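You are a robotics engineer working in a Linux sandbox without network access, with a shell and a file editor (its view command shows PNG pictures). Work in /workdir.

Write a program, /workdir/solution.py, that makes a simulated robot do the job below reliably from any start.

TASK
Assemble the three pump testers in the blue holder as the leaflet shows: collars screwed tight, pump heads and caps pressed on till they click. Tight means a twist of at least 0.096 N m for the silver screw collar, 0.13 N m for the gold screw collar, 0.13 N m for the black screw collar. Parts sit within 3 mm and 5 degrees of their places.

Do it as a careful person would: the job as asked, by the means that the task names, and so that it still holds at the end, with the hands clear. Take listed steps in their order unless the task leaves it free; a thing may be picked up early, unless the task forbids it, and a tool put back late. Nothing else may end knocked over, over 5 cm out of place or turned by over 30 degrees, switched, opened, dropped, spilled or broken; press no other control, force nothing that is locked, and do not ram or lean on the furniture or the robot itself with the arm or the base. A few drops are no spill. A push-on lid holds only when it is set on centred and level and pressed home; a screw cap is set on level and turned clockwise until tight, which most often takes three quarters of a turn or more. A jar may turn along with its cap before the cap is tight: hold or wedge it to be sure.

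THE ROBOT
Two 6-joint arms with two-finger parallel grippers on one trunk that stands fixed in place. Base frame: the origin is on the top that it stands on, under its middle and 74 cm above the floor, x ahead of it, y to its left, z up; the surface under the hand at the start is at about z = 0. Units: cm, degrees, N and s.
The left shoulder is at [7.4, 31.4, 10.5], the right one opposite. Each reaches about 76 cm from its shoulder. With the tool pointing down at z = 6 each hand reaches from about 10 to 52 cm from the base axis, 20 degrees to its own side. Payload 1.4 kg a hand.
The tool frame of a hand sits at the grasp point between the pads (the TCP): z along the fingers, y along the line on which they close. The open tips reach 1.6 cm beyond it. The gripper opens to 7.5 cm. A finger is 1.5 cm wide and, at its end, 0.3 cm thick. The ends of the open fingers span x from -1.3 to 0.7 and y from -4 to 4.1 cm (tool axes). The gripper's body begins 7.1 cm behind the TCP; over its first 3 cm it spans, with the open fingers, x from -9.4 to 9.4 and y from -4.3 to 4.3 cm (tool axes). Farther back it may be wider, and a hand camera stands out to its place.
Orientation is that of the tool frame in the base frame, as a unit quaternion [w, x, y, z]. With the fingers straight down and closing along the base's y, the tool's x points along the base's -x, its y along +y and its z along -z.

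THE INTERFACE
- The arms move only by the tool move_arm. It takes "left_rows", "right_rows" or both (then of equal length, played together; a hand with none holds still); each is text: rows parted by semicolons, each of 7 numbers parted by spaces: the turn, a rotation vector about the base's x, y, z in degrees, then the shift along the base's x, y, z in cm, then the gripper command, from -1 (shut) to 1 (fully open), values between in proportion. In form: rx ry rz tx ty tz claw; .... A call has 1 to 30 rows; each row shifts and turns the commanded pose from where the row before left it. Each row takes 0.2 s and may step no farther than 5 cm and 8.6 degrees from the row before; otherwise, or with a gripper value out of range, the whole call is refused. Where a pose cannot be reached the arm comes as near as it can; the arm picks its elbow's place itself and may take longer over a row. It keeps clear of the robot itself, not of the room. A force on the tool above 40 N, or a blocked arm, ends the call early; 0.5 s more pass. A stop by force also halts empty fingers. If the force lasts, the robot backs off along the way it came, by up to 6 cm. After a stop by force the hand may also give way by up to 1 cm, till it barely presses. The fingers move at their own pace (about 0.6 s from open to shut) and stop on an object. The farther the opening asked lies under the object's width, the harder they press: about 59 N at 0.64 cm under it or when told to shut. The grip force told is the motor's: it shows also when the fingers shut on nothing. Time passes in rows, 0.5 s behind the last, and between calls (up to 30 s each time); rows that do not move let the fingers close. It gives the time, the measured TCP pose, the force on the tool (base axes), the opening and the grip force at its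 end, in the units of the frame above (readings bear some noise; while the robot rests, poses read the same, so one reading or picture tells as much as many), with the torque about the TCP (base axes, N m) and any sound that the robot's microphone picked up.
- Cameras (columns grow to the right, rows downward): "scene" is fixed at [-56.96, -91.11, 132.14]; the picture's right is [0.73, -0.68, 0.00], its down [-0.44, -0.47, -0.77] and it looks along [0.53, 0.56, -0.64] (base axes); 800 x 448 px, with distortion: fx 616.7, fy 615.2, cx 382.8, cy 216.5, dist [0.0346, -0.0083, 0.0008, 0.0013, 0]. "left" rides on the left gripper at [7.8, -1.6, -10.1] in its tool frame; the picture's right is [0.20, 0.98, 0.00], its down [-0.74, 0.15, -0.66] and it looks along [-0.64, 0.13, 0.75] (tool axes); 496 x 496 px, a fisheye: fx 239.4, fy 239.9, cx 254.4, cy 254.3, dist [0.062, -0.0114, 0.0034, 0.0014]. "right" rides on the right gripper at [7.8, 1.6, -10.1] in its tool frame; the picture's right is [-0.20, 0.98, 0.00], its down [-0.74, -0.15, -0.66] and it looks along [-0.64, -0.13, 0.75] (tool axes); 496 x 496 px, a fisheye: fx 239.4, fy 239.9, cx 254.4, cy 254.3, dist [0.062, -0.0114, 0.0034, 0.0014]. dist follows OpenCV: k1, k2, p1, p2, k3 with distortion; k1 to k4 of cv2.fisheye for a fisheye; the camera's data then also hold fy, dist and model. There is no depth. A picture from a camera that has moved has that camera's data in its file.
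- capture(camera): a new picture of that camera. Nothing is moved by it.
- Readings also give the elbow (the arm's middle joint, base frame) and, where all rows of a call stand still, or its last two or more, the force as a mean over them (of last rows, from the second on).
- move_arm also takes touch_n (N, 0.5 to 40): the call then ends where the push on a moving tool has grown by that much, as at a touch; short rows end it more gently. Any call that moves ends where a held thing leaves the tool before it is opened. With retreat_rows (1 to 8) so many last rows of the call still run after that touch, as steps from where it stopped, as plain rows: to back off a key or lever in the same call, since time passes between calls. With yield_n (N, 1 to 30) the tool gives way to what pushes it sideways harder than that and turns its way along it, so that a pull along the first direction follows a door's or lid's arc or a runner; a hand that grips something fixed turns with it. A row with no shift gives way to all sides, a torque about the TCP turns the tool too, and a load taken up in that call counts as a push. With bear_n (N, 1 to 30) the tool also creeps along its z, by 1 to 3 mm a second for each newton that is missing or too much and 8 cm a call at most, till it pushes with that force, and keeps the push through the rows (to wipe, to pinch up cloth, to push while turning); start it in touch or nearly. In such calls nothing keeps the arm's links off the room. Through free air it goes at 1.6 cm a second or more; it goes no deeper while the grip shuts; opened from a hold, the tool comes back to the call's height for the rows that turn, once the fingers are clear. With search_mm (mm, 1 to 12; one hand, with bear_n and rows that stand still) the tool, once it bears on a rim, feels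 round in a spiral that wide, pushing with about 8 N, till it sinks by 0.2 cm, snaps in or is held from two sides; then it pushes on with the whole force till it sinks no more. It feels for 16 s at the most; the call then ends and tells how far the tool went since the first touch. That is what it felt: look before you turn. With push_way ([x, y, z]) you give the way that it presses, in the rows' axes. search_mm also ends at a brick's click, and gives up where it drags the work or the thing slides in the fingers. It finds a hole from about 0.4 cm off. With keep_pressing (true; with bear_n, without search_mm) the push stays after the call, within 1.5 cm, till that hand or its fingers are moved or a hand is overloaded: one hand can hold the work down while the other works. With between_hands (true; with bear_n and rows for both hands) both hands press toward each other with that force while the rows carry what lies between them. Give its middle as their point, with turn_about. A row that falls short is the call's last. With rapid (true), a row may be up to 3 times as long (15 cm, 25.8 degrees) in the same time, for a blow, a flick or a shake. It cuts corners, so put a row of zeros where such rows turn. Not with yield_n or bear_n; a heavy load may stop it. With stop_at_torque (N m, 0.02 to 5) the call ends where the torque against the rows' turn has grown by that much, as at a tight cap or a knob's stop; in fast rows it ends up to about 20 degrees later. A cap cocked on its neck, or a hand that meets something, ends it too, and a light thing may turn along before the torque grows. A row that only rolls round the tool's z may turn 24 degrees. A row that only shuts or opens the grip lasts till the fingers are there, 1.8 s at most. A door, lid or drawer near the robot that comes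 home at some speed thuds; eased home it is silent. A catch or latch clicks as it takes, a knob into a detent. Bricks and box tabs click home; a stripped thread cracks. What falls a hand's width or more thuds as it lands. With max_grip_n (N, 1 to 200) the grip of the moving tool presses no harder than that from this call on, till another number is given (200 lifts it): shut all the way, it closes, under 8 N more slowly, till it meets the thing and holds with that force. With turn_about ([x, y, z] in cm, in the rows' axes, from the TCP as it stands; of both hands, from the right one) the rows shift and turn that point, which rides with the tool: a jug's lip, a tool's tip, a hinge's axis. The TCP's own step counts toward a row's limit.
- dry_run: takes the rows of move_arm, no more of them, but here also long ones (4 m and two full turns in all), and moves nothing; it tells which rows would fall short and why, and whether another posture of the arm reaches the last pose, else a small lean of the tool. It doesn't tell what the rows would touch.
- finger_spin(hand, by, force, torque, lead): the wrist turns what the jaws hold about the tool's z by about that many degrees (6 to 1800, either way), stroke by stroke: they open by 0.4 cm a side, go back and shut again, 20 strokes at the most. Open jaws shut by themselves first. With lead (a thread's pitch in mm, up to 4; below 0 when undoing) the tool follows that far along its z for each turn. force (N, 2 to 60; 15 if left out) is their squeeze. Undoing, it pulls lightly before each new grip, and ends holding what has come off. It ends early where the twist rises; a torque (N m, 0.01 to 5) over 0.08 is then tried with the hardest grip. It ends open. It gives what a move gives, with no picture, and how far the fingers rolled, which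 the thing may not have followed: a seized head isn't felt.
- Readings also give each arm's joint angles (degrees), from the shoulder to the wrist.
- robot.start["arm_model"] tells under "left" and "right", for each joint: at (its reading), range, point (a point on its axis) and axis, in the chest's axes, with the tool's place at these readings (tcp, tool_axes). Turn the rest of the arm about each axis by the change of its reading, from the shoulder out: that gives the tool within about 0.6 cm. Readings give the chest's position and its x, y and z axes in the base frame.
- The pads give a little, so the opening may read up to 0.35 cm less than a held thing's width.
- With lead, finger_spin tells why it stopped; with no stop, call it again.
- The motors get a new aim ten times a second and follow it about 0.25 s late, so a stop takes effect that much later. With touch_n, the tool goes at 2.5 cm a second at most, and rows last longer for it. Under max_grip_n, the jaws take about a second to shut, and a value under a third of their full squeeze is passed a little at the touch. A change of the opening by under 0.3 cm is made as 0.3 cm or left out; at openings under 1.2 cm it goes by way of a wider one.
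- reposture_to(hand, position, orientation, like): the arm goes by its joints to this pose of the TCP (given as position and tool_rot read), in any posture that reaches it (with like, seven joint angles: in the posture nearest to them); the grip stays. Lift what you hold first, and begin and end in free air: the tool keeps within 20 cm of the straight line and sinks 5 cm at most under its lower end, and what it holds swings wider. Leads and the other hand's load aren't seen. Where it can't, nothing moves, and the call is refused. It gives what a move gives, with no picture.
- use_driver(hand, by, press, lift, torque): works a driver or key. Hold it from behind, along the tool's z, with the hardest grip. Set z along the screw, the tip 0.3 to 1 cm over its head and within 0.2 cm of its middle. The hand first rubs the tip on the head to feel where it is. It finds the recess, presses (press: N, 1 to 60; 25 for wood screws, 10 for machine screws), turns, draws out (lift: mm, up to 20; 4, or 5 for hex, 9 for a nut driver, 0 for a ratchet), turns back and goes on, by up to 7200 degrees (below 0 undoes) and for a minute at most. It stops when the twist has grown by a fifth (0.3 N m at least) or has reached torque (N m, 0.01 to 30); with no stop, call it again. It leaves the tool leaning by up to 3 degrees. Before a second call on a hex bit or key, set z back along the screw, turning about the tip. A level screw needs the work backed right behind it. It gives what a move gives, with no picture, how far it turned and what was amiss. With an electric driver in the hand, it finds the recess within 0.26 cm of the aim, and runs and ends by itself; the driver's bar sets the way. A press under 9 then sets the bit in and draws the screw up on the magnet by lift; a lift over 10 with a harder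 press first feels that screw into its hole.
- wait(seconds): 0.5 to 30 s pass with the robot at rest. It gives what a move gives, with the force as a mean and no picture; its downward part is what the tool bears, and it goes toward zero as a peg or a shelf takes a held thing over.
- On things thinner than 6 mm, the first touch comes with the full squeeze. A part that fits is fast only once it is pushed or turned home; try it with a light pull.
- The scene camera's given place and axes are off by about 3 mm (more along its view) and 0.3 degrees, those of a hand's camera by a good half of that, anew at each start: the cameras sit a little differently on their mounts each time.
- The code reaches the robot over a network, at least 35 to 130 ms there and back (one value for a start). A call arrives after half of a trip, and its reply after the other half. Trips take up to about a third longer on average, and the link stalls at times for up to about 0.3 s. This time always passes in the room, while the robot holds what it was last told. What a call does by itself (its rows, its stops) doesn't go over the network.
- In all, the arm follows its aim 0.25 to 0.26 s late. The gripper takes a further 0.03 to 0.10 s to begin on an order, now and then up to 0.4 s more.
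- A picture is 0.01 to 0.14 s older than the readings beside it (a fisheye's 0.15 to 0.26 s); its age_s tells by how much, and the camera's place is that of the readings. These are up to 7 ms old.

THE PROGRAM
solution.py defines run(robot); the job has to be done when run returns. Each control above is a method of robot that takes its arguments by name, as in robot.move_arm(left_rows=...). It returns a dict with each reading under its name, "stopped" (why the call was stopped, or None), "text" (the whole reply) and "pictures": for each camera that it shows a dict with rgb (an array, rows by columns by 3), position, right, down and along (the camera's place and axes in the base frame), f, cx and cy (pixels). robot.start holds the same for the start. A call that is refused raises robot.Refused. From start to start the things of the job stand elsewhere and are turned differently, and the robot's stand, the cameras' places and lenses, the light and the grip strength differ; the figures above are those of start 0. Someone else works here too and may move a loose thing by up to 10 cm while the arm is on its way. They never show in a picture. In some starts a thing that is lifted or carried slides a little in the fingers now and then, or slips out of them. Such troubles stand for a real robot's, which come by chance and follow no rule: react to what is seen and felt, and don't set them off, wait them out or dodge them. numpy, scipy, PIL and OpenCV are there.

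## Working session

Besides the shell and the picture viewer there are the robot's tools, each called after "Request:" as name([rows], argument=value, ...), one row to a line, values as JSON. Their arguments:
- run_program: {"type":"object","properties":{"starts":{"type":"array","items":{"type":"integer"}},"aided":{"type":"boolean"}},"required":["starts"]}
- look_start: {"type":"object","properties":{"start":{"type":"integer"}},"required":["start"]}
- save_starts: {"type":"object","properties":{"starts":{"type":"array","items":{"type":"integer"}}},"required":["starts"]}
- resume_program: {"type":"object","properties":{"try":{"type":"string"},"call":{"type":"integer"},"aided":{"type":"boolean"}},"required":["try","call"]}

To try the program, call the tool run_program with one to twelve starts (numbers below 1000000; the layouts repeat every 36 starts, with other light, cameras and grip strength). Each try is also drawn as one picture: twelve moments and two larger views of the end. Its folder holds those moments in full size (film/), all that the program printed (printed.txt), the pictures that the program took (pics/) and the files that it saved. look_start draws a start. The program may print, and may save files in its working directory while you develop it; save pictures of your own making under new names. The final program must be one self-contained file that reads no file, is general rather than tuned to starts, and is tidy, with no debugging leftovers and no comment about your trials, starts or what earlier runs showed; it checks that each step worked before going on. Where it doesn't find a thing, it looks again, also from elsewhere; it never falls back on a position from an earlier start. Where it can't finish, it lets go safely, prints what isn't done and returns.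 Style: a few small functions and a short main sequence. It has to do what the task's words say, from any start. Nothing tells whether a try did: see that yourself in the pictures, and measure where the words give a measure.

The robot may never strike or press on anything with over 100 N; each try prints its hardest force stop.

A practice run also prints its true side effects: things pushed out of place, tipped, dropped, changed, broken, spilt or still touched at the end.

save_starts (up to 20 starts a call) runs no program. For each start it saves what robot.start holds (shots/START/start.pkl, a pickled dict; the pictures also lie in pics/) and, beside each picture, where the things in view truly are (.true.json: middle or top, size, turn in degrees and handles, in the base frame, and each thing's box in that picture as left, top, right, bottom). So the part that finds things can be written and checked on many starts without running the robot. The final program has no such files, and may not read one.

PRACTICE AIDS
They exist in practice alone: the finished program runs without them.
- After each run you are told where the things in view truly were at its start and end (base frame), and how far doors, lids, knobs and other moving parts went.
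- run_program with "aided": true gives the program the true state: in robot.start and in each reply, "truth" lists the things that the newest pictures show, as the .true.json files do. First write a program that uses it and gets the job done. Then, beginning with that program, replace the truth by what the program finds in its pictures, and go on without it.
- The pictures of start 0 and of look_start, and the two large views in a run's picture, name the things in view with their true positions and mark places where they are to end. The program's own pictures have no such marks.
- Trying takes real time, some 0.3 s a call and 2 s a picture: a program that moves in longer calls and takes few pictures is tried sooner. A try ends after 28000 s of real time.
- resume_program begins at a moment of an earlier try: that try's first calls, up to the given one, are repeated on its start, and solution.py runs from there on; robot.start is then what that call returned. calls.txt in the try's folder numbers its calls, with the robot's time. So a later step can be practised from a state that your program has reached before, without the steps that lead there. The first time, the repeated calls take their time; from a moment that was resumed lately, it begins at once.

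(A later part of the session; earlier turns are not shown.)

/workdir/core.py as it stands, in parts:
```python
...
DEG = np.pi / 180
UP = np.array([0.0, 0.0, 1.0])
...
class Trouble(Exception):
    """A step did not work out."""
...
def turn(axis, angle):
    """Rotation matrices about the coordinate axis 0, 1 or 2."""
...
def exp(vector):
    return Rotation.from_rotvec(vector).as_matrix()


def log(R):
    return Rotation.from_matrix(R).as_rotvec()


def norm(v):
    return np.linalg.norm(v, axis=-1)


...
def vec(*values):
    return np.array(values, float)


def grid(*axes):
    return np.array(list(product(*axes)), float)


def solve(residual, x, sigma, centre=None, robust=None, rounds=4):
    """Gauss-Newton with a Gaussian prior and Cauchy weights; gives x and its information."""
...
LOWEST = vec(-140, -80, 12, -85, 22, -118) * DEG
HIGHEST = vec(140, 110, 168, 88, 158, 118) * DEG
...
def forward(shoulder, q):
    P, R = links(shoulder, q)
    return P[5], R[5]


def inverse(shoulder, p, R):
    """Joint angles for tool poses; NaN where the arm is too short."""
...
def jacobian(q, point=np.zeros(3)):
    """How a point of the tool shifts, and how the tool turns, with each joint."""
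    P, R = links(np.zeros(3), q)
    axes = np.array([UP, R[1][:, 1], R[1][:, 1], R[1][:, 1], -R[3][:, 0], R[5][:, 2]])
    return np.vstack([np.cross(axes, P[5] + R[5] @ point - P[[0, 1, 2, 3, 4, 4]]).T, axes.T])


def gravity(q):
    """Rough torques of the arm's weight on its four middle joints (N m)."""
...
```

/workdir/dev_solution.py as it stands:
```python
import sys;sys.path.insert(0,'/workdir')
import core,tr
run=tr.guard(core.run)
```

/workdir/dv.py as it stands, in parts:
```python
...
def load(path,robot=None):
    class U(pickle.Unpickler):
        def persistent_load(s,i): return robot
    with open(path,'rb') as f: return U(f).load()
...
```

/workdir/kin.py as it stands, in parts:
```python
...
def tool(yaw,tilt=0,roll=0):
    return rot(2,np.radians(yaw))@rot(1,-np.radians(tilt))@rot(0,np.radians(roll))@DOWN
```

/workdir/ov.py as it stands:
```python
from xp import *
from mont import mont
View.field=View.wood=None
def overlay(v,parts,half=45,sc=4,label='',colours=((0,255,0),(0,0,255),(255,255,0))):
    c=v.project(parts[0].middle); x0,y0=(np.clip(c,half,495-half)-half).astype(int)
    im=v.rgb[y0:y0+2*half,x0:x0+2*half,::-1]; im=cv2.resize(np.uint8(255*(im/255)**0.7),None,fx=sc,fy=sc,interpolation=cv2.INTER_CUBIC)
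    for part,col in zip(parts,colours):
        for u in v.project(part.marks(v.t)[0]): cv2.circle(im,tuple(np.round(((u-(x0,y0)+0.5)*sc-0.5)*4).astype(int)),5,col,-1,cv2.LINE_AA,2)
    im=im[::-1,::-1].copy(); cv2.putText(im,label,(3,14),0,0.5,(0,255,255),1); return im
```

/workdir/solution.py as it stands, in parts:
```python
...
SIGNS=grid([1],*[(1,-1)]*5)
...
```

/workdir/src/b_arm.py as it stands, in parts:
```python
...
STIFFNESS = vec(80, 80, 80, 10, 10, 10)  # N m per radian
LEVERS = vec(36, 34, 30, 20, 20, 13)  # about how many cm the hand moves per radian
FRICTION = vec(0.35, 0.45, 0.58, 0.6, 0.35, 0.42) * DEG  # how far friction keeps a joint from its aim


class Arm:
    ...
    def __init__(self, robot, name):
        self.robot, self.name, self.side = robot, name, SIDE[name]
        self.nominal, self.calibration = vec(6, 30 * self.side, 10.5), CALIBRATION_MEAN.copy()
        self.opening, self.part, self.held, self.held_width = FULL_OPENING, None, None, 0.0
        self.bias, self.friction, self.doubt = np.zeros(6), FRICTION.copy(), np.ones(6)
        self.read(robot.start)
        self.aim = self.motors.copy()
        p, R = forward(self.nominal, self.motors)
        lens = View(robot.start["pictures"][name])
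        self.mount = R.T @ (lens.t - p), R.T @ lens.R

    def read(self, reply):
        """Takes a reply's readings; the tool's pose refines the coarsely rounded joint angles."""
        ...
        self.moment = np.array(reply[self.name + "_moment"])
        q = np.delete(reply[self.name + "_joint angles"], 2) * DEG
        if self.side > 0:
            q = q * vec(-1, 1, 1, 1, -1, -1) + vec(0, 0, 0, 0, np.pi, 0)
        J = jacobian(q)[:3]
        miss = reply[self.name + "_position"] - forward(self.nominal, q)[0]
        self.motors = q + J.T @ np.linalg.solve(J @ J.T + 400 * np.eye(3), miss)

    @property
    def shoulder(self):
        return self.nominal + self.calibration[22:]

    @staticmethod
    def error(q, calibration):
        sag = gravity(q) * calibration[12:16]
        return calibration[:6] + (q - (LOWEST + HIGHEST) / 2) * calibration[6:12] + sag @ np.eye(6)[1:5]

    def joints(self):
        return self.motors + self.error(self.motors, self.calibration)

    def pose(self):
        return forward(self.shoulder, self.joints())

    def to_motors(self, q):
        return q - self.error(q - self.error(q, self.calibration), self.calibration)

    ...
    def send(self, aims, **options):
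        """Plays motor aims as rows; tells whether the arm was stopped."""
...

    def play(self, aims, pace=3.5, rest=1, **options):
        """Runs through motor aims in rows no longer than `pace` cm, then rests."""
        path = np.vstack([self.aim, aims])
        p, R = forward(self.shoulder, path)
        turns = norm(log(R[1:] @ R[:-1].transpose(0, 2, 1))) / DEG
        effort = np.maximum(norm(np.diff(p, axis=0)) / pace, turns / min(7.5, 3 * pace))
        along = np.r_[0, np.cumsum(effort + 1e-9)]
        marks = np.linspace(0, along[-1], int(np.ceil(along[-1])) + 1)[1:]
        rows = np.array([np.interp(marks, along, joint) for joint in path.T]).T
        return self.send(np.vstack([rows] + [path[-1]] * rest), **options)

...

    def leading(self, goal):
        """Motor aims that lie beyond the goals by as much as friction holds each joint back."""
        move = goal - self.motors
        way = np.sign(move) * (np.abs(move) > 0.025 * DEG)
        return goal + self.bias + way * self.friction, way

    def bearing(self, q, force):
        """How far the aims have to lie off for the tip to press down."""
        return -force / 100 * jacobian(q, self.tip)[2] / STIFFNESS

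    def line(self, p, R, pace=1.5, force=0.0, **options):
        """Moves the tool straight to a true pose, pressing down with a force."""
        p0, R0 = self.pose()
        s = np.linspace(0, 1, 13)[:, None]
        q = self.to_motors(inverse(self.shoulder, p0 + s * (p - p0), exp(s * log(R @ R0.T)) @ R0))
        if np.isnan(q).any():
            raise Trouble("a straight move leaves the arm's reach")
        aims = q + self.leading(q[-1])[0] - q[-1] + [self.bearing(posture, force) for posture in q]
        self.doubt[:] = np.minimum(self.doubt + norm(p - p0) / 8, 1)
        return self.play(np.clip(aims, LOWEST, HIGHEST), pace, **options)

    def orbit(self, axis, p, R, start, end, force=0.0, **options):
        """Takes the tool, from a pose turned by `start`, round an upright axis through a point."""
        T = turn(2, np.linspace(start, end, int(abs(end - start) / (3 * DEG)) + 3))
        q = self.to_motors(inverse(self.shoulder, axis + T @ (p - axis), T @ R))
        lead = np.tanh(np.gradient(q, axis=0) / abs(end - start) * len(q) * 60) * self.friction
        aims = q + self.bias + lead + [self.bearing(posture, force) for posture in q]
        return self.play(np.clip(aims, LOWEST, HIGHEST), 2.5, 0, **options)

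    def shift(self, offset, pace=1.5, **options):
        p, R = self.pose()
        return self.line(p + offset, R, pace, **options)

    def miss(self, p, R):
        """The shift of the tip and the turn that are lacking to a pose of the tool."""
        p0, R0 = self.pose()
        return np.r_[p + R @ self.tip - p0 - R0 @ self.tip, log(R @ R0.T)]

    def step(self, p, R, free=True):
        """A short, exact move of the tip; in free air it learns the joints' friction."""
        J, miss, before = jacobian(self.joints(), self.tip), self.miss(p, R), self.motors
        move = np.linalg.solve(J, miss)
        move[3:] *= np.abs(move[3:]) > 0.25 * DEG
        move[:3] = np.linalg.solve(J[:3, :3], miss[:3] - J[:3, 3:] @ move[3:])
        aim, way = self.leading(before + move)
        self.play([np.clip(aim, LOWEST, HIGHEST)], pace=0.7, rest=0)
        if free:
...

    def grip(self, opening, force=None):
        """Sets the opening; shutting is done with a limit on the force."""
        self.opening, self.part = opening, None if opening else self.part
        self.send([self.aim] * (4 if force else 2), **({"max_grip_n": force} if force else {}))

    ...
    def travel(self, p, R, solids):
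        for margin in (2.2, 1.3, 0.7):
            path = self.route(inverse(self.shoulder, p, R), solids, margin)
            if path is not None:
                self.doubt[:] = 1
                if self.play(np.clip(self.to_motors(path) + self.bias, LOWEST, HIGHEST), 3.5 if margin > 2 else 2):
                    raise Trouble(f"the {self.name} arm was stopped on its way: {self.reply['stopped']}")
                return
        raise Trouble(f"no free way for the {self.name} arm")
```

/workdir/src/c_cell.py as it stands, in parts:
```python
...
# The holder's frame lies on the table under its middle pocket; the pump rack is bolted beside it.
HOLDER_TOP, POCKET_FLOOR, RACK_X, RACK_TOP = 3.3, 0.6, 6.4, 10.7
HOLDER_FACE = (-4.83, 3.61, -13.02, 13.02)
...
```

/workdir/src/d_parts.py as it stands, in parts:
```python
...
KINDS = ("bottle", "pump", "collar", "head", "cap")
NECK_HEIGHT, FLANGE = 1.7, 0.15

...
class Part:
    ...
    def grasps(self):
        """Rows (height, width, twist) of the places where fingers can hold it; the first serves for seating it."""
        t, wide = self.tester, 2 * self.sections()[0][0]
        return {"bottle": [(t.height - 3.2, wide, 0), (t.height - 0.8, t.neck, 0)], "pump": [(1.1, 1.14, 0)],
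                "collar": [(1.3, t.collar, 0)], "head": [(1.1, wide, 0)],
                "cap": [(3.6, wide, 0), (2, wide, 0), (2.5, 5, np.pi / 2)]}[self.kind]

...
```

```bash
cd /workdir; cat src/g_skills.py src/h_main.py
```

```text
# ---------------------------------------------------------------- taking a part

SQUEEZE = {"bottle": 35, "pump": 20, "collar": 18, "head": 25, "cap": 15}


def locate(cell, part, view):
    """Corrects a part's place from a close picture."""
    hiding = cell.furniture() + cell.part_solids([part])
    reach = 1.5 if part.on_table else 0.7
    ranges, steps = [reach * MOTIONS[0], reach * MOTIONS[1]], [25, 25]
    if part.kind == "bottle" or abs(part.R[2, 2]) < 0.5:
        ranges, steps = ranges + [20 * DEG * MOTIONS[5]], steps + [9]
    seen, score = fit(part, view, ranges, steps, hiding)
    if score + 0.45 * paint_fit(seen, view) < 0.36:
        raise part.lost("is not where it was")
    part.go(seen)
    orient(cell, part, [view])


def approach(cell, part, move):
    """Brings the open fingers round a part, after a look at it from just above."""
    arm, planned = move.arm, tool_pose(part, move.grasp, move.spin, move.pitch)
    above = UP * min(part.rise, 5)
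    arm.opening = move.grasp[1] + PLAY
    cell.go(arm, planned[0] + above, planned[1])
    locate(cell, part, arm.look())
    p, R = tool_pose(part, move.grasp, move.spin, move.pitch)
    if norm(p - planned[0]) > 1.2 or norm(log(R @ planned[1].T)) > 15 * DEG:
        raise Trouble(f"the {part} lies otherwise than thought")
    arm.settle(p + above, R, 0.15)
    arm.line(p + 0.4 * UP, R)
    arm.settle(p, R, 0.08, 3)
    if norm(arm.miss(p, R)[:3]) > 0.4:
        raise Trouble(f"the fingers are held up on their way to the {part}")


def pick(cell, part, move):
    """Grips a part, sees how it sits between the fingers and lifts it clear."""
    arm, rise = move.arm, part.rise
    approach(cell, part, move)
    across = tool_pose(part, move.grasp, move.spin, move.pitch)[1][:, 1]
    arm.grip(0, SQUEEZE[part.kind])
    if not -0.5 < arm.width - move.grasp[1] < 0.2:
        raise Trouble(f"the fingers do not hold the {part}")
    view = arm.look()
    p, R = arm.pose()
    centred = part.moved(np.r_[R[:, 1] * ((p - part.middle) @ R[:, 1]), np.cross(across, R[:, 1])])
    ranges = [np.r_[0.6 * np.cross(UP, R[:, 1]), 0, 0, 0], np.r_[0.12 * R[:, 1], 0, 0, 0]]
    part.go(fit(centred, view, ranges, (13, 3), cell.furniture())[0])
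    arm.hold(part)
    for height in np.arange(rise, 0, -3.5)[::-1]:
        arm.line(p + height * UP, R)


def check_hold(cell, arm, view):
    """Sees whether the part has slid or swung in the fingers, and notes it if so."""
    part, (p, R) = arm.part, arm.pose()
    part.go(arm.held.placed(p, R))
    swing = np.r_[np.cross(R[:, 1], part.middle - p - R @ GRIP), R[:, 1]]
    slide = 2.5 if part.kind == "bottle" else 1.2
    near = fit(part, view, [np.r_[0.08 * R[:, 1], 0, 0, 0], 0.08 * MOTIONS[2], 1.5 * DEG * swing], (3, 3, 3))[1]
    seen, score = fit(part, view, [slide * MOTIONS[2], 24 * DEG * swing], (41, 25))
    if score < 1.15 * near + 0.03:
        return False
    part.go(seen)
    arm.hold(part)
    return True


# ---------------------------------------------------------------- seating a part

# The heights above its seat at which a part catches if it is off centre, and at which it rests if not.
GATES = {"bottle": (2.7, 0), "pump": (2, 0), "collar": (1.4, 0.6), "head": (0.85, 0.1), "cap": (1.4, 0.1)}
HOPS = sorted(grid(np.arange(-4, 5) * 0.16, np.arange(-2, 3) * 0.16), key=lambda hop: norm(hop * vec(1, 1.6)))[:25]


def as_seen(cell, view, part):
    """A part that is fixed to the holder, moved to where a picture shows the holder to be."""
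    nudge, edges = fit_holder(cell, view, np.repeat([0.3 * DEG, 0.2], 3))
    Rc, t = nudged(view, nudge * (len(edges) > 25))
    return Part(part.kind, part.tester, view.t + view.R @ Rc.T @ (part.p - t), part.R)


def carry(cell, arm, goal):
    """Takes the held part over a goal; gives the tool's pose that brings it there."""
    for _ in range(3):
        score, spun = placing(cell, arm, goal)
        if score <= 0:
            raise Trouble(f"no room to put the {goal} down as it is held")
        R = spun.R @ arm.held.R.T
        cell.go(arm, spun.p - R @ arm.held.p + goal.rise * UP, R)
        view = arm.look()
        if not check_hold(cell, arm, view):
            return (spun if goal.on_table else as_seen(cell, view, spun)).p - R @ arm.held.p, R
    raise Trouble(f"the {goal} does not stay still in the fingers")


def sink(arm, p, R, start, end):
    """Lowers the tip in short steps between two heights above a pose, till it is held up; gives its height."""
    for height in np.linspace(start, end, int((start - end) / 0.35) + 2)[1:]:
        lag = -arm.step(p + height * UP, R, free=False)[2]
        if lag > 0.35:
            break
    return height + lag


def insert(cell, arm, p, R):
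    """Lowers the held part into its seat; where it catches, it tries again a little to the side."""
    gate, rest = GATES[arm.part.kind]
    level = unit(np.cross(UP, R[:, 1]))
    arm.settle(p + arm.part.rise * UP, R, 0.12)
    for height in np.arange(gate + 0.6, arm.part.rise - 0.5, 2.5)[::-1]:
        arm.line(p + height * UP, R)
    for k, hop in enumerate(HOPS):
        aim = p + hop @ [level, R[:, 1]]
        arm.settle(aim + (gate + 0.4) * UP, R)
        if sink(arm, aim, R, gate + 0.4, max(gate - 1.3, rest - 0.2)) < max(gate - 0.8, (gate + rest) / 2):
            here = arm.pose()[0]
            arm.line(vec(*here[:2], p[2] + rest), R, force=3)
            if -arm.miss(p, R)[2] < rest + 0.35:
                return
        arm.line(aim + (gate + 0.5) * UP, R)
        if k % 4 == 1 and check_hold(cell, arm, arm.look()):
            break
    raise Trouble(f"the {arm.part} does not go in")


def press(arm, p, R):
    """Pushes the held part down harder and harder till it clicks."""
    arm.grip(0, 36)
    for force in range(6, 43, 3):
        arm.line(vec(*p[:2], arm.pose()[0][2]), R, force=force)
        if (clicked := "snap" in arm.reply["text"] or "click" in arm.reply["text"]) or arm.reply["stopped"]:
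            break
    arm.line(*arm.pose(), force=force / 2 * (not arm.reply["stopped"]))
    if not clicked:
        raise Trouble(f"the {arm.part} does not click")


def stroke(arm, axis, p, R, start, end, twist):
    """Turns the held collar clockwise; gives the angle reached, and whether the collar withstands the twist."""
    angle, firm, wary = start, 0, 0
    while angle > end + DEG and firm < 3:
        ahead = max(angle - (4 if wary else 20) * DEG, end)
        arm.orbit(axis, p, R, angle, ahead, 2.5)
        angle, lag = ahead, (arm.aim - arm.motors - arm.bias)[5] * STIFFNESS[5]
        wary = 6 if min(lag, arm.moment[2]) > 0.17 else max(wary - 1, 0)
        firm += min(lag, arm.moment[2]) > twist
    return angle, firm >= 2


def screw(cell, arm):
    """Turns the held collar, stroke by stroke, till it is tight."""
    collar, (p, R) = arm.part, arm.pose()
    axis, width = collar.p, arm.width
    angles = np.arange(-240, 241, 5) * DEG
    T = turn(2, angles)
    blocked = angles[hold_room(cell, arm, collar, axis + T @ (p - axis), T @ R, width, 0.6) < 0.4]
    last, first = blocked[blocked < 0].max() + 5 * DEG, blocked[blocked > 0].min() - 5 * DEG
    start, turned = 0.0, 0.0
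    while turned < 1300 * DEG and first - last > 30 * DEG:
        end, tight = stroke(arm, axis, p, R, start, last, 0.1 + 1.4 * collar.tester.twist)
        if tight:
            return
        sunk = 0.3 / (2 * np.pi) * np.diff(np.minimum([turned, turned + start - end], 4 * np.pi))[0]
        turned, p = turned + start - end, p - sunk * UP
        arm.grip(width + PLAY)
        arm.orbit(axis, p, R, end, start := first)
        arm.settle(axis + turn(2, first) @ (p - axis), turn(2, first) @ R, 0.08, 3)
        held = arm.held
        arm.grip(0, SQUEEZE["collar"])
        collar.go(held.placed(*arm.pose()))
        arm.hold(collar)
    raise Trouble(f"the {collar} does not get tight")


def release(arm, goal):
    """Eases off, opens the fingers and draws them up off the part."""
    part = arm.part
    arm.line(*arm.pose())
    arm.grip(arm.width + PLAY)
    part.go(Part(part.kind, part.tester, part.p, part.R) if goal.on_table else goal)
    arm.shift(min(goal.rise, 4) * UP)


def seat(cell, arm):
    """Brings the held part to its seat and fastens it there."""
    part, goal = arm.part, arm.part.seated(cell)
    p, R = carry(cell, arm, goal)
    insert(cell, arm, p, R)
    if part.kind == "collar":
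        screw(cell, arm)
    elif part.kind in ("head", "cap"):
        press(arm, p, R)
    release(arm, goal)
    confirm(cell, part, arm.look())
    part.done = True


def confirm(cell, part, view):
    """Checks that a picture shows the part at its seat."""
    ranges = [1.0 * MOTIONS[2], np.r_[0.2 * view.R[:, 0], 0, 0, 0]]
    seen, score = fit(as_seen(cell, view, part), view, ranges, (21, 5), cell.furniture())


def set_down(cell, arm, spot):
    """Stands or lays the held part on the table."""
    part = arm.part
    p, R = carry(cell, arm, spot)
    arm.line(p + 0.9 * UP, R)
    arm.settle(p + 0.6 * UP, R, 0.12)
    sink(arm, p, R, 0.6, -0.8)
    release(arm, spot)
    part.go(part.resting(part.middle, part.R))


# ---------------------------------------------------------------- the job

def explore(cell):
    """Calibrates both arms on the holder, then finds the leaflet and the parts."""
    find_holder(cell)
    for arm in cell.arms:
        calibrate_arm(cell, arm)
        survey(cell, arm, table_points(cell, arm), cell.views)
    for view in cell.views:
        edges = fit_holder(cell, view, np.repeat([0.5 * DEG, 0.3], 3))[1]
        view.edges = edges if len(edges) > 100 else []
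    calibrate(cell, matching_rays(cell.views))
    find_leaflet(cell)
    cell.parts = [Part(kind, tester) for kind in KINDS for tester in TESTERS]
    for part in cell.parts:
        if part.kind == "pump":
            part.go(part.racked(cell))
    find_parts(cell, [part for part in cell.parts if part.p is None], cell.views)
    cell.unknown_height = 0


def search(cell, part):
    """Looks for a lost part, first round where it was and then all over the table."""
    cell.unknown_height = part.tester.height + 0.4 if part.kind == "bottle" else 4
    views = []
    for radius in (13, 25, 200):
        for arm in sorted(cell.arms, key=lambda arm: norm(arm.shoulder - part.last_seen) if part.last_seen is not None else 0):
            points = table_points(cell, arm)
            if part.last_seen is not None:
                points = points[norm((points - part.last_seen)[:, :2]) < radius]
            if len(points) > 8:
                survey(cell, arm, points, views)
        find_parts(cell, [part], views, part.fell or radius > 13)
        if part.p is not None:
            cell.unknown_height = 0
            return
    raise Trouble(f"the {part} is not to be found")


def back_off(cell):
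    """After a trouble: lifts the working hand clear, and puts down what it holds."""
    for arm in cell.arms:
        if np.abs(arm.joints() - parked(arm)).max() < 8 * DEG:
            continue
        if not arm.part and arm.opening == 0:
            arm.grip(arm.width + PLAY)
        p, R = arm.pose()
        rises = np.arange(0.5, arm.part.seated(cell).rise + 1 if arm.part else 5, 0.5)
        rises = rises[arm.slack(inverse(arm.shoulder, p + rises[:, None] * UP, R)) > 0]
        if len(rises):
            arm.shift(rises.max() * UP)
        if arm.part:
            check_hold(cell, arm, arm.look())
            set_down(cell, arm, max(free_spots(cell, arm.part), key=lambda spot: placing(cell, arm, spot)[0]))


def next_move(cell, parts):
    """Makes one carry toward getting the parts of a step seated."""
    for part in cell.parts:
        if part.p is None:
            search(cell, part)
    early = hemmed_in(cell) if not any(part.done for part in cell.parts) else None
    part, move = early or choose(cell, parts)
    pick(cell, part, move)
    if move.goal.on_table:
        set_down(cell, move.arm, move.goal)
    else:
        seat(cell, move.arm)


def assemble(cell):
    """Works through the leaflet's steps, and tries again where something goes wrong."""
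    for kind in KINDS:
        troubled = False
        for _ in range(20):
            if not (parts := [part for part in cell.parts if part.kind == kind and not part.done]):
                break
            try:
                if troubled:
                    back_off(cell)
                troubled = False
                next_move(cell, parts)
            except Trouble as trouble:
                print(f"Trying again: {trouble}.")
                troubled = True
        else:
            raise Trouble(f"too many tries with the {kind}s")


def run(robot):
    cell = Cell(robot)
    try:
        explore(cell)
        assemble(cell)
    except (Trouble, robot.Refused) as trouble:
        print(f"Stopping: {trouble}.")
        back_off(cell)
    for arm in cell.arms:
        cell.park(arm)
    left = [str(part) for part in cell.parts if not part.done]
    print("Not done: " + ", ".join(left) if left else "All three testers are assembled.")
```

```bash
cd /workdir; cat tr.py; cat solution.py; cat fake.py; cat db.py; ls runs | tail -30
```

```text
"""dev tracing of core"""
import sys,time,pickle,copy,traceback,io
import numpy as np, core, dv, aid
from core import *
np.set_printoptions(linewidth=200,suppress=True,precision=2)
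G=dict(cell=None,robot=None,shots=[],out=None)
def P(*a):
    r=G['robot']
    if G['out'] is None: G['out']=open('trace.txt','w')
    print(f'[{r.n} {r.clock:.0f}]',*a,file=G['out'],flush=True)
def B(*a):
    P(*a); print(f'[{G["robot"].n} {G["robot"].clock:.0f}]',*a,flush=True)
def caller(k=2): return sys._getframe(k).f_code.co_name
def off():
    T=G['robot'].truth; c=G['cell']
    if 'off' not in G and 'short dip tube pump' in T and c.parts: G['off']=aid.true_holder(T)-c.holder*vec(1,1,0)
    return G.get('off',np.zeros(3))
def terr(part,R=None):
    x=G['robot'].truth.get(aid.name(part))
    if not x or part.p is None: return ''
    d=np.array(x['centre'])-off()-part.middle
    s=f'T-B {d}'
    if R is not None: s+=f' (along {d@unit(np.cross(UP,R[:,1])):.2f} across {d@R[:,1]:.2f})'
    return s+f' tilt {x["tilt"]}/{np.degrees(np.arccos(np.clip(part.R[2,2],-1,1))):.0f}'+(' OLD' if x['n']<G['robot'].n-1 else '')
def wrap(owner,name,after=None,before=None):
    if 'db' in sys.modules: return
    f=getattr(owner,name)
    def g(*a,**k):
        c=caller()
        if before: before(c,*a,**k)
        r=f(*a,**k)
        if after: after(c,r,*a,**k)
        return r
    setattr(owner,name,g)
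def light(cell):
    c=copy.copy(cell); c.views=[]; b=io.BytesIO(); dv.P(b).dump(c); return b.getvalue()
def a_look(c,v,arm):
    v.n=G['robot'].n
    G['shots'].append(dict(n=v.n,caller=c,cell=light(G['cell']),arm=arm.name,view={k:x for k,x in v.__dict__.items() if k not in('rgb','arm')},truth=copy.deepcopy(G['robot'].truth),off=off(),part=G.get('part')))
    P('look',c,arm.name)
wrap(Arm,'look',a_look)
def a_fit(c,r,part,view,ranges,steps,hiding=()):
    if c in('orient',) or not hasattr(view,'n'): return
    R=view.arm.pose()[1]; d=r[0].middle-part.middle
    P(f'  fit {c} {part} score {r[1]:.2f} paint {paint_fit(r[0],view):.2f} moved {d} rot {log(r[0].R@part.R.T)/DEG}',terr(r[0],R))
wrap(core,'fit',a_fit)
wrap(core,'orient',lambda c,r,cell,part,views:part.kind in('bottle','cap') and P(f'  orient {part} {part.sureness:.1f}'))
def a_step(c,r,arm,p,R,free=True):
    if c!='settle': P(f'    step z {p[2]:.2f} miss {r} rot {arm.miss(p,R)[3:]/DEG} F {arm.force}')
wrap(Arm,'step',a_step)
wrap(Arm,'settle',lambda c,r,arm,p,R,*a:P(f'   settle {c} {p} miss {arm.miss(p,R)[:3]} rot {arm.miss(p,R)[3:]/DEG}'))
wrap(Arm,'line',lambda c,r,arm,p,R,pace=0,force=0:P(f'   line {c} {p} f {force} miss {arm.miss(p,R)[:3]} rot {arm.miss(p,R)[3:]/DEG} F {arm.force} w {arm.width}',arm.reply.get('heard','')))
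wrap(Arm,'travel',lambda c,r,arm,p,R,s:P(f'   travel {arm.name} {p} miss {arm.miss(p,R)[:3]} q {arm.motors/DEG}'))
wrap(Arm,'grip',lambda c,r,arm,*a:P(f'   grip {c} {a} w {arm.width} f {arm.reply[arm.name+"_finger_force"]}'))
def a_orbit(c,r,arm,axis,p,R,a,b,force=0,**o):
    T=turn(2,b); m=arm.miss(axis+T@(p-axis),T@R)
    P(f'    orbit {b/DEG:.0f} lag {(arm.aim-arm.motors-arm.bias)[5]*10:.2f} Mz {arm.moment[2]:.2f} miss {m[:3]} rot {m[3:]/DEG} F {arm.force} w {arm.width}')
wrap(Arm,'orbit',a_orbit)
def a_seen(c,r,cell,view,part):
    e=core.fit_holder(cell,view,np.repeat([0.3*DEG,0.2],3))[1]
    P(f'  as_seen {c} shift {r.p-part.p} edges {len(e)}')
wrap(core,'as_seen',a_seen)
def b_pick(c,cell,part,m):
    G['part']=cell.parts.index(part); G['hops']=0; G['t']=G['robot'].clock
    n=G['robot'].n; dv.save(dict(cell=light(cell),n=n,truth=G['robot'].truth,off=off()),f'ck_{n}.pkl'); save()
    P(f'PICK {part} {m.arm.name} at {part.middle} grasp {part.grasps().index(m.grasp)} pitch {m.pitch/DEG:.0f} spin {m.spin/DEG:.0f} score {m.score:.2f}','RELAY '+str(m.goal.middle) if m.goal.on_table else '',terr(part))
wrap(core,'pick',before=b_pick)
def b_sink(c,*a): G['hops']+=c=='insert'
wrap(core,'sink',lambda c,r,*a:P(f'   sink -> {r:.2f}'),b_sink)
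wrap(core,'check_hold',lambda c,r,*a:r and P('  SLID'))
def a_seat(c,r,cell,arm):
    part=cell.parts[G['part']]; P(f'DONE {part} hops {G["hops"]} time {G["robot"].clock-G["t"]:.0f}',terr(part))
    G.setdefault('sum',[]).append(f'{part.tester.bottle[0]}{part.kind[:2]}{G["hops"]}')
wrap(core,'seat',a_seat)
wrap(core,'search',before=lambda c,cell,part:P('SEARCH',part),after=lambda c,r,cell,part:P('FOUND',part,part.middle,terr(part)))
def a_explore(c,r,cell):
    P('holder',cell.holder,'off',off(),'leaflet',cell.leaflet,len(cell.views))
    for p in cell.parts: P('  ',p,None if p.p is None else p.middle,terr(p),'%.1f'%p.sureness)
wrap(core,'explore',a_explore)
wrap(Cell,'__init__',lambda c,r,cell,robot:G.update(cell=cell))
def cprint(*a): B(*a)
if 'db' not in sys.modules: core.print=cprint
def save(): pickle.dump(G['shots'],open('shots.pkl','wb'))
def guard(f):
    def run(robot):
        robot=G['robot']=dv.Spy(robot); robot.say=P; t=time.process_time()
        try: f(robot)
        except Exception: traceback.print_exc(file=sys.stdout)
        finally: dv.dump(robot); save(); B(*G.get('sum',[]),'cpu %.0f'%(time.process_time()-t))
    return run
def unlight(b,robot=None):
    class U(pickle.Unpickler):
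        def persistent_load(s,i): return robot
    return U(io.BytesIO(b)).load()
def resume(path,robot):
    d=dv.load(path); robot.n=d['n']; robot.truth=d['truth']; G['off']=d['off']; G['cell']=unlight(d['cell'],robot); return G['cell']
import sys;sys.path.insert(0,'/workdir')
from core import *
import pickle
SIGNS=grid([1],*[(1,-1)]*5)
def friction(q): return (vec(0.28,0.3,0.3,0.65,0.54,0.43)+0.065*np.r_[0,np.abs(gravity(q)[:2]),0,0,0])*DEG
def glide(arm,q,pace,env,tail):
    goal=q+arm.bias
    (p0,p1),(R0,R1)=forward(arm.nominal,np.array([arm.aim,goal]))
    n=int(max(norm(p1-p0)/pace,norm(log(R1@R0.T))/(4*DEG)))+1
    s=np.r_[np.arange(1,n+1)/n,np.ones(len(tail))][:,None]
    aims=inverse(arm.nominal,p0+s*(p1-p0),exp(s*log(R1@R0.T))@R0)
    w=SIGNS*friction(q); w=w[np.argmin(norm(w@jacobian(q,vec(0,0,3)).T*vec(1,1,1,6,6,6)))]
    e=np.r_[[env]*n,tail]*(-1)**np.arange(len(s))[::-1]
    arm.send(aims+e[:,None]*w)
    return (arm.motors-q)
def run(robot):
    cell=Cell(robot); A=cell.arms; out=[]
    for arm in A: arm.swing(arm.aim - vec(0, 28, 0, 0, 0, 0) * DEG)
    for arm in A: arm.swing(parked(arm))
    rng=np.random.default_rng(1)
    for arm,P,yaw,tilt in ((A[1],vec(28,2,19),0.9,0.25),(A[1],vec(26,-18,19),1.2,0.4),(A[0],vec(30,8,19),-0.9,0.3)):
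        R=attitude(yaw,tilt); ik=lambda p:inverse(arm.nominal,p,R)
        if arm is A[0]: A[1].swing(parked(A[1]))
        arm.swing(ik(P+3*UP))
        def note(tag,p,d): out.append((tag,arm.name,tuple(P),d/DEG,jacobian(ik(p),vec(0,0,3))@d))
        for name,env,tail in (('a',1.8,[1.6,1.3,1.0,0]),('b',2.6,[2.2,1.8,1.5,1.2,0.9,0]),('c',2.0,[2.6,2.3,2.0,1.75,1.5,1.3,1.1,0.9,0.7,0])):
            for k in range(7):
                p=P+rng.uniform(-.5,.5,3)*(1,1,4); d=glide(arm,ik(p),0.8,env,tail); arm.bias-=d*(1 if k==0 and name=='a' else 0.3); note('set'+name,p,d)
        for name,env,pace in (('1.5 .15',1.5,.15),('2.2 .15',2.2,.15),('2.2 .3',2.2,.3),('2.7 .15',2.7,.15),('0 .15',0,.15)):
            for k in range(4):
                p=P+rng.uniform(-.4,.4,3)*(1,1,0); d=glide(arm,ik(p+UP*0.6),0.8,2.6,[2.2,1.8,1.5,1.2,0.9,0]); note('setb',p,d); arm.bias-=0.2*d
                d=glide(arm,ik(p),pace,env,[0]); note('peck'+name,p,d)
    pickle.dump(out,open('exp.pkl','wb'))
"""kinematic stand-in robot for offline checks of the planning code"""
import numpy as np, copy
from core import *
from truth import start
class Fake:
    class Refused(Exception): pass
    def __init__(s,i):
        s.start=start(i); s.q={}; s.clock=0; s.w={'left':7.5,'right':7.5}; s.rows=0
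        for n in SIDE: s.q[n]=Arm(s,n).motors
        s.path={n:[] for n in SIDE}
    def reply(s):
        r=dict(stopped=None,text='',clock=round(s.clock,1))
        for n,side in SIDE.items():
            q=s.q[n].copy(); p,R=forward(vec(6,30*side,10.5),q)
            if side>0: q=(q-vec(0,0,0,0,np.pi,0))*vec(-1,1,1,1,-1,-1)
            r.update({n+'_position':p,n+'_width':s.w[n],n+'_contact_force':[0,0,0],n+'_moment':[0,0,0],n+'_joint angles':np.insert(q/DEG,2,0)})
        return r
    def move_arm(s,**k):
        for n,side in SIDE.items():
            if n+'_rows' in k:
                p,R=forward(vec(6,30*side,10.5),s.q[n])
                for row in k[n+'_rows'].split(';'):
                    v=np.array(row.split(),float); assert norm(v[:3])<=8.6 and norm(v[3:6])<=5,v
                    p=p+v[3:6]; R=exp(v[:3]*DEG)@R; s.clock+=0.2; s.w[n]=(v[6]+1)*3.75
                    s.q[n]=inverse(vec(6,30*side,10.5),p,R); s.path[n].append(s.q[n])
        s.clock+=0.6
        return s.reply()
    def wait(s,seconds): s.clock+=seconds; return s.reply()
    def capture(s,camera): return dict(pictures=s.start['pictures'])
"""load the recorded shots of a traced run"""
import pickle,cv2,glob
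from ov import *
import tr as _tr
import importlib,core
def load(run,callers=None):
    out=[]
    files=sorted((f for f in glob.glob(f'runs/{run}/pics/*.png') if '/000_' not in f),key=lambda f:int(f.split('/')[-1].split('_')[0]))
    S=pickle.load(open(f'runs/{run}/shots.pkl','rb')); files=files[len(files)-len(S):]
    for s,f in zip(S,files):
        assert f.endswith(s['arm']+'.png'); f=[f]
        if callers and s['caller'] not in callers: continue
        s['cell']=cell=_tr.unlight(s['cell']); v=View.__new__(View); v.__dict__.update(s['view']); del v.n
        v.arm=cell.arms[s['arm']=='right']; s['file']=f[0]; s['v']=v; s['run']=run
        s['p']=cell.parts[s['part']] if s['part'] is not None else None
        out.append(s)
    return out
def pix(s):
    v=s['v']; v.rgb=cv2.imread(s['file'])[...,::-1].astype(np.float32); v.field=v.wood=None; return v
def tpos(s,part=None):
    x=s['truth'].get(aid.name(part or s['p'])); return np.array(x['centre'])-s['off'],x
008_start8
009_start8
010_start8
011_start8
012_start8
013_start8
014_start8
015_start8
016_start1
016_start13
016_start15
016_start2
016_start20
016_start25
016_start3
016_start31
016_start32
016_start4
016_start5
016_start7
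017_start1
017_start19
017_start8
018_start19
018_start8
019_start19
019_start8
020_start20
020_start8
021_start20
```

View /workdir/start0/pics/000_scene.png

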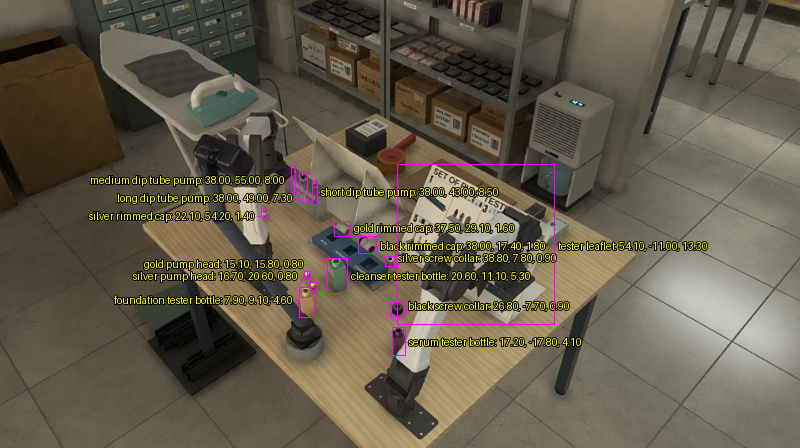

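```bash
cd /workdir; rm -rf src_old3; cp -r src src_old3; cp dev_solution.py solution.py
python3 - <<'E'
import pickle,numpy as np
np.set_printoptions(precision=2,suppress=True,linewidth=200)
o=pickle.load(open('runs/021_start20/exp.pkl','rb'))
last=None
for t,a,P,d,m in o:
    if P!=last: print(t,a,P,d,m[:3],np.degrees(m[3:])); last=P
E
python3 - <<'E'
import re
def sub(f,a,b):
    s=open(f).read(); assert s.count(a)==1,(f,a,s.count(a)); open(f,'w').write(s.replace(a,b))
f='/workdir/src/b_arm.py'
s=open(f).read()
i=s.index('    def leading(self, goal):'); j=s.index('    def grip(self, opening')
s=s[:i]+'''    def bearing(self, q, force):
        """How far the aims have to lie off for the tip to press down."""
        return -force / 100 * jacobian(q, self.tip)[2] / STIFFNESS

    def aims_to(self, p, R, pace, force):
        """Motor aims along a straight line to a true pose, where the tip presses down with a force."""
        q = self.to_motors(inverse(self.shoulder, p, R))
        if np.isfinite(q).all():
            (p0, p1), (R0, R1) = forward(self.nominal, np.array([self.aim, q + self.bias + self.bearing(q, force)]))
            rows = int(max(norm(p1 - p0) / pace, norm(log(R1 @ R0.T)) / (2 * DEG))) + 1
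            s = np.linspace(0, 1, rows + 1)[1:, None]
            q = inverse(self.nominal, p0 + s * (p1 - p0), exp(s * log(R1 @ R0.T)) @ R0)
        if np.isnan(q).any():
            raise Trouble("a straight move leaves the arm's reach")
        return np.clip(q, LOWEST, HIGHEST)

    def line(self, p, R, pace=0.9, force=0.0, fade=FADE):
        """Moves straight to a true pose. The aims tremble, which frees the joints from their friction."""
        aims = self.aims_to(p, R, pace, force)
        J, tremors = jacobian(aims[-1], self.tip), SIGNS * friction(aims[-1])
        tremor = tremors[np.argmin(norm(tremors @ J.T * vec(1, 1, 1, 6, 6, 6)))]
        tremor *= min(1, 1.3 * DEG / norm(J[3:] @ tremor))
        swing = np.r_[[2.0] * len(aims), fade]
        swing[1::2] *= -1
        aims = np.vstack([aims] + [aims[-1]] * len(fade))
        self.send(np.clip(aims + swing[:, None] * tremor, LOWEST, HIGHEST))

    def push(self, p, R, force):
        return self.send(self.aims_to(p, R, 0.9, force))

    def orbit(self, axis, p, R, start, end, force=0.0):
        """Takes the tool, from a pose turned by `start`, round an upright axis through a point."""
        T = turn(2, np.linspace(start, end, int(abs(end - start) / (3 * DEG)) + 3))
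        q = self.to_motors(inverse(self.shoulder, axis + T @ (p - axis), T @ R))
        lead = np.tanh(np.gradient(q, axis=0) / abs(end - start) * len(q) * 60) * friction(q[-1])
        aims = q + self.bias + lead + [self.bearing(posture, force) for posture in q]
        return self.play(np.clip(aims, LOWEST, HIGHEST), 2.5, 0)

    def shift(self, offset):
        p, R = self.pose()
        self.line(p + offset, R, fade=[0])

    def miss(self, p, R):
        """The shift of the tip and the turn that are lacking to a pose of the tool."""
        p0, R0 = self.pose()
        return np.r_[p + R @ self.tip - p0 - R0 @ self.tip, log(R @ R0.T)]

    def settle(self, p, R, within=0.07, tries=4):
        """In free air, brings the tip onto its place, and learns by how much the joints rest off their aims."""
        for _ in range(tries):
            self.line(p, R)
            miss = self.miss(p, R)
            lack = np.clip(np.linalg.solve(jacobian(self.joints(), self.tip), miss), -DEG, DEG)
            self.bias = np.clip(self.bias + self.doubt * lack, -2.5 * DEG, 2.5 * DEG)
            self.doubt = 0.5
            if norm(miss * vec(1, 1, 0.4, 4, 4, 4)) < within:
                break

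'''+s[j:]
open(f,'w').write(s)
sub(f,'''FRICTION = vec(0.35, 0.45, 0.58, 0.6, 0.35, 0.42) * DEG  # how far friction keeps a joint from its aim
''','''SIGNS = grid([1], *[(1, -1)] * 5)
FADE = (2.4, 2.05, 1.7, 1.4, 1.15, 0.9, 0.7, 0)  # how a tremor dies away, in units of the friction


def friction(q):
    """How far friction can keep each joint from its aim."""
    return (vec(0.28, 0.3, 0.3, 0.65, 0.54, 0.43) + 0.065 * np.r_[0, np.abs(gravity(q)[:2]), 0, 0, 0]) * DEG
''')
sub(f,"self.bias, self.friction, self.doubt = np.zeros(6), FRICTION.copy(), np.ones(6)","self.bias, self.doubt = np.zeros(6), 1.0")
sub(f,"self.doubt[:] = 1\n","self.doubt = 1.0\n")
sub(f,'''    @property
    def tip(self):''','''    def bringing(self, goal, height=0.0):
        """The tool's pose that brings the held part to a height above a goal."""
        R = goal.R @ self.held.R.T
        return goal.p - R @ self.held.p + height * UP, R

    @property
    def tip(self):''')
sub(f,'''    def play(self, aims, pace=3.5, rest=1, **options):''','''    def play(self, aims, pace=3.5, rest=1):''')
sub(f,'''[path[-1]] * rest), **options)''','''[path[-1]] * rest))''')
sub('/workdir/src/c_cell.py','HOLDER_TOP, POCKET_FLOOR, RACK_X, RACK_TOP = 3.3, 0.6, 6.4, 10.7','HOLDER_TOP, POCKET_FLOOR, RACK_X, RACK_TOP = 3.05, 0.6, 6.4, 10.7')
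f='/workdir/src/d_parts.py'
sub(f,'NECK_HEIGHT, FLANGE = 1.7, 0.15','NECK_HEIGHT, FLANGE = 1.5, 0.15')
sub(f,'"pump": [(1.1, 1.14, 0)]','"pump": [(1.35, 1.14, 0)]')
sub(f,'"collar": [(1.3, t.collar, 0)]','"collar": [(1.55, t.collar, 0)]')
sub(f,'''    @property
    def rise(self):''','''    def gates(self):
        """Rows (height above its seat, play) of the edges on which it may catch on its way down."""
        return {"bottle": [(HOLDER_TOP - POCKET_FLOOR, 0.16)], "pump": [(self.tester.pump_length - 2.7, 0.5), (2, 0.16)],
                "collar": [(2.7, 0.4), (1.4, 0.16)], "head": [(0.85, 0.16)], "cap": [(4.3, 0.45), (1.4, 0.16)]}[self.kind]

    @property
    def rise(self):''')
E
grep -n "TOP" src/*.py | grep -v "^src/c_cell" ; cat aid.py dv.py ov.py
```

```text
seta right (np.float64(28.0), np.float64(2.0), np.float64(19.0)) [ 0.55 -0.1   0.53  0.27  0.35  0.16] [-0.4  -0.11 -0.19] [-0.75  0.14  0.3 ]
seta right (np.float64(26.0), np.float64(-18.0), np.float64(19.0)) [ 0.67 -0.34  0.39 -0.66  0.62  0.49] [ 0.04  0.13 -0.04] [-0.18 -0.63  0.03]
seta left (np.float64(30.0), np.float64(8.0), np.float64(19.0)) [ 0.3   0.14  0.12 -0.07  0.    0.11] [ 0.13  0.13 -0.13] [0.15 0.12 0.2 ]
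src/d_parts.py:155:        return {"bottle": [(HOLDER_TOP - POCKET_FLOOR, 0.16)], "pump": [(self.tester.pump_length - 2.7, 0.5), (2, 0.16)],
src/d_parts.py:167:        return Part(self.kind, self.tester, p + R @ vec(RACK_X, self.tester.rack_y, RACK_TOP), R)
from core import *
NAMES={}
for t in TESTERS:
    NAMES.update({('bottle',t):f'{t.bottle} tester bottle',('pump',t):f'{t.pump} dip tube pump',('collar',t):f'{t.colour} screw collar',('head',t):f'{t.colour} pump head',('cap',t):f'{t.colour} rimmed cap'})
def name(part): return NAMES[part.kind,part.tester]
def true_holder(T): return vec(*T['short dip tube pump']['centre'][:2],0)-vec(6.4,25,0)
def regauge(cell,T):
    h=true_holder(T); d=h[:2]-cell.holder[:2]
    cell.holder[:2]+=d
    for a in cell.arms: a.calibration[22:24]+=d
    for v in cell.views: v.R,v.t=v.arm.camera(v.motors,v.arm.calibration)
def set_part(part,x,capyaw=None):
    c=np.array(x['centre'],float); part.R=turn(2,x['yaw']*DEG); part.p=vec(c[0],c[1],0)
    if part.kind=='pump': part.p[2]=RACK_TOP
    if part.kind=='bottle': part.R=part.R@turn(2,np.pi/2)
    if part.kind=='cap':
        part.R=turn(2,x['yaw']*DEG if capyaw is None else capyaw)@turn(1,np.pi/2); part.p=vec(c[0],c[1],part.sections()[0][0])-2.5*part.R[:,2]
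def fill(cell,T):
    cell.parts=[Part(k,t) for k in KINDS for t in TESTERS]
    for p in cell.parts:
        if name(p) in T: set_part(p,T[name(p)])
    if 'tester leaflet' in T:
        x=T['tester leaflet']; yaw=(x['yaw']+90)*DEG
        cell.leaflet=vec(x['centre'][0]-9.6*np.cos(yaw),x['centre'][1]-9.6*np.sin(yaw),yaw)
    cell.unexplored=[]
"""dev helpers: spy on the robot, checkpoints"""
import pickle, io, time, os, numpy as np
class Spy:
    def __init__(s, robot):
        s.robot=robot; s.start=robot.start; s.Refused=robot.Refused; s.n=0; s.log=[]; s.truth={}; s.clock=0; s.say=print
        s.note(robot.start)
    def note(s,r):
        t=r.get('truth')
        if t:
            for x in (t['things'] if isinstance(t,dict) else t): s.truth[x['name']]=dict(x,n=s.n)
        if 'clock' in r: s.clock=r['clock']
    def __getattr__(s,name):
        if name.startswith('__'): raise AttributeError(name)
        f=getattr(s.robot,name)
        def call(**k):
            r=f(**k); s.n+=1; s.note(r)
            s.log.append(dict(n=s.n,name=name,args=k,r={a:b for a,b in r.items() if a!='pictures'}))
            if name!='capture':
                odd=[l for l in r['text'].split('\n') if l.strip() and not l.startswith(('left_','right_','chest','clock')) and 'joints allow' not in l]
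                if odd or r['stopped']: s.say('  !!','|'.join(odd),'| stopped:',r['stopped'])
            return r
        return call
class P(pickle.Pickler):
    def persistent_id(s,o): return 'robot' if isinstance(o,Spy) else None
    def reducer_override(s,o):
        if isinstance(o,np.ndarray) and o.dtype==np.float32 and o.ndim==3 and o.shape[2]==3 and o.shape[0]>400:
            import cv2
            return unpng,(cv2.imencode('.png',o.astype(np.uint8))[1].tobytes(),)
        return NotImplemented
def unpng(b):
    import cv2
    return cv2.imdecode(np.frombuffer(b,np.uint8),1).astype(np.float32)
def save(obj,path):
    with open(path,'wb') as f: P(f).dump(obj)
def load(path,robot=None):
    class U(pickle.Unpickler):
        def persistent_load(s,i): return robot
    with open(path,'rb') as f: return U(f).load()
def checkpoint(cell,name,**extra):
    r=cell.robot
    save(dict(cell=cell,n=r.n,truth=r.truth,**extra),f'ck_{name}.pkl')
    print(f'CHECKPOINT {name} call {r.n} clock {r.clock}',flush=True)
def restore(path,robot):
    d=load(path,robot); robot.n=d['n']; robot.truth=d['truth']; return d
def dump(robot): pickle.dump(robot.log,open('log.pkl','wb'))
from xp import *
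from mont import mont
View.field=View.wood=None
def overlay(v,parts,half=45,sc=4,label='',colours=((0,255,0),(0,0,255),(255,255,0))):
    c=v.project(parts[0].middle); x0,y0=(np.clip(c,half,495-half)-half).astype(int)
    im=v.rgb[y0:y0+2*half,x0:x0+2*half,::-1]; im=cv2.resize(np.uint8(255*(im/255)**0.7),None,fx=sc,fy=sc,interpolation=cv2.INTER_CUBIC)
    for part,col in zip(parts,colours):
        for u in v.project(part.marks(v.t)[0]): cv2.circle(im,tuple(np.round(((u-(x0,y0)+0.5)*sc-0.5)*4).astype(int)),5,col,-1,cv2.LINE_AA,2)
    im=im[::-1,::-1].copy(); cv2.putText(im,label,(3,14),0,0.5,(0,255,255),1); return im
```

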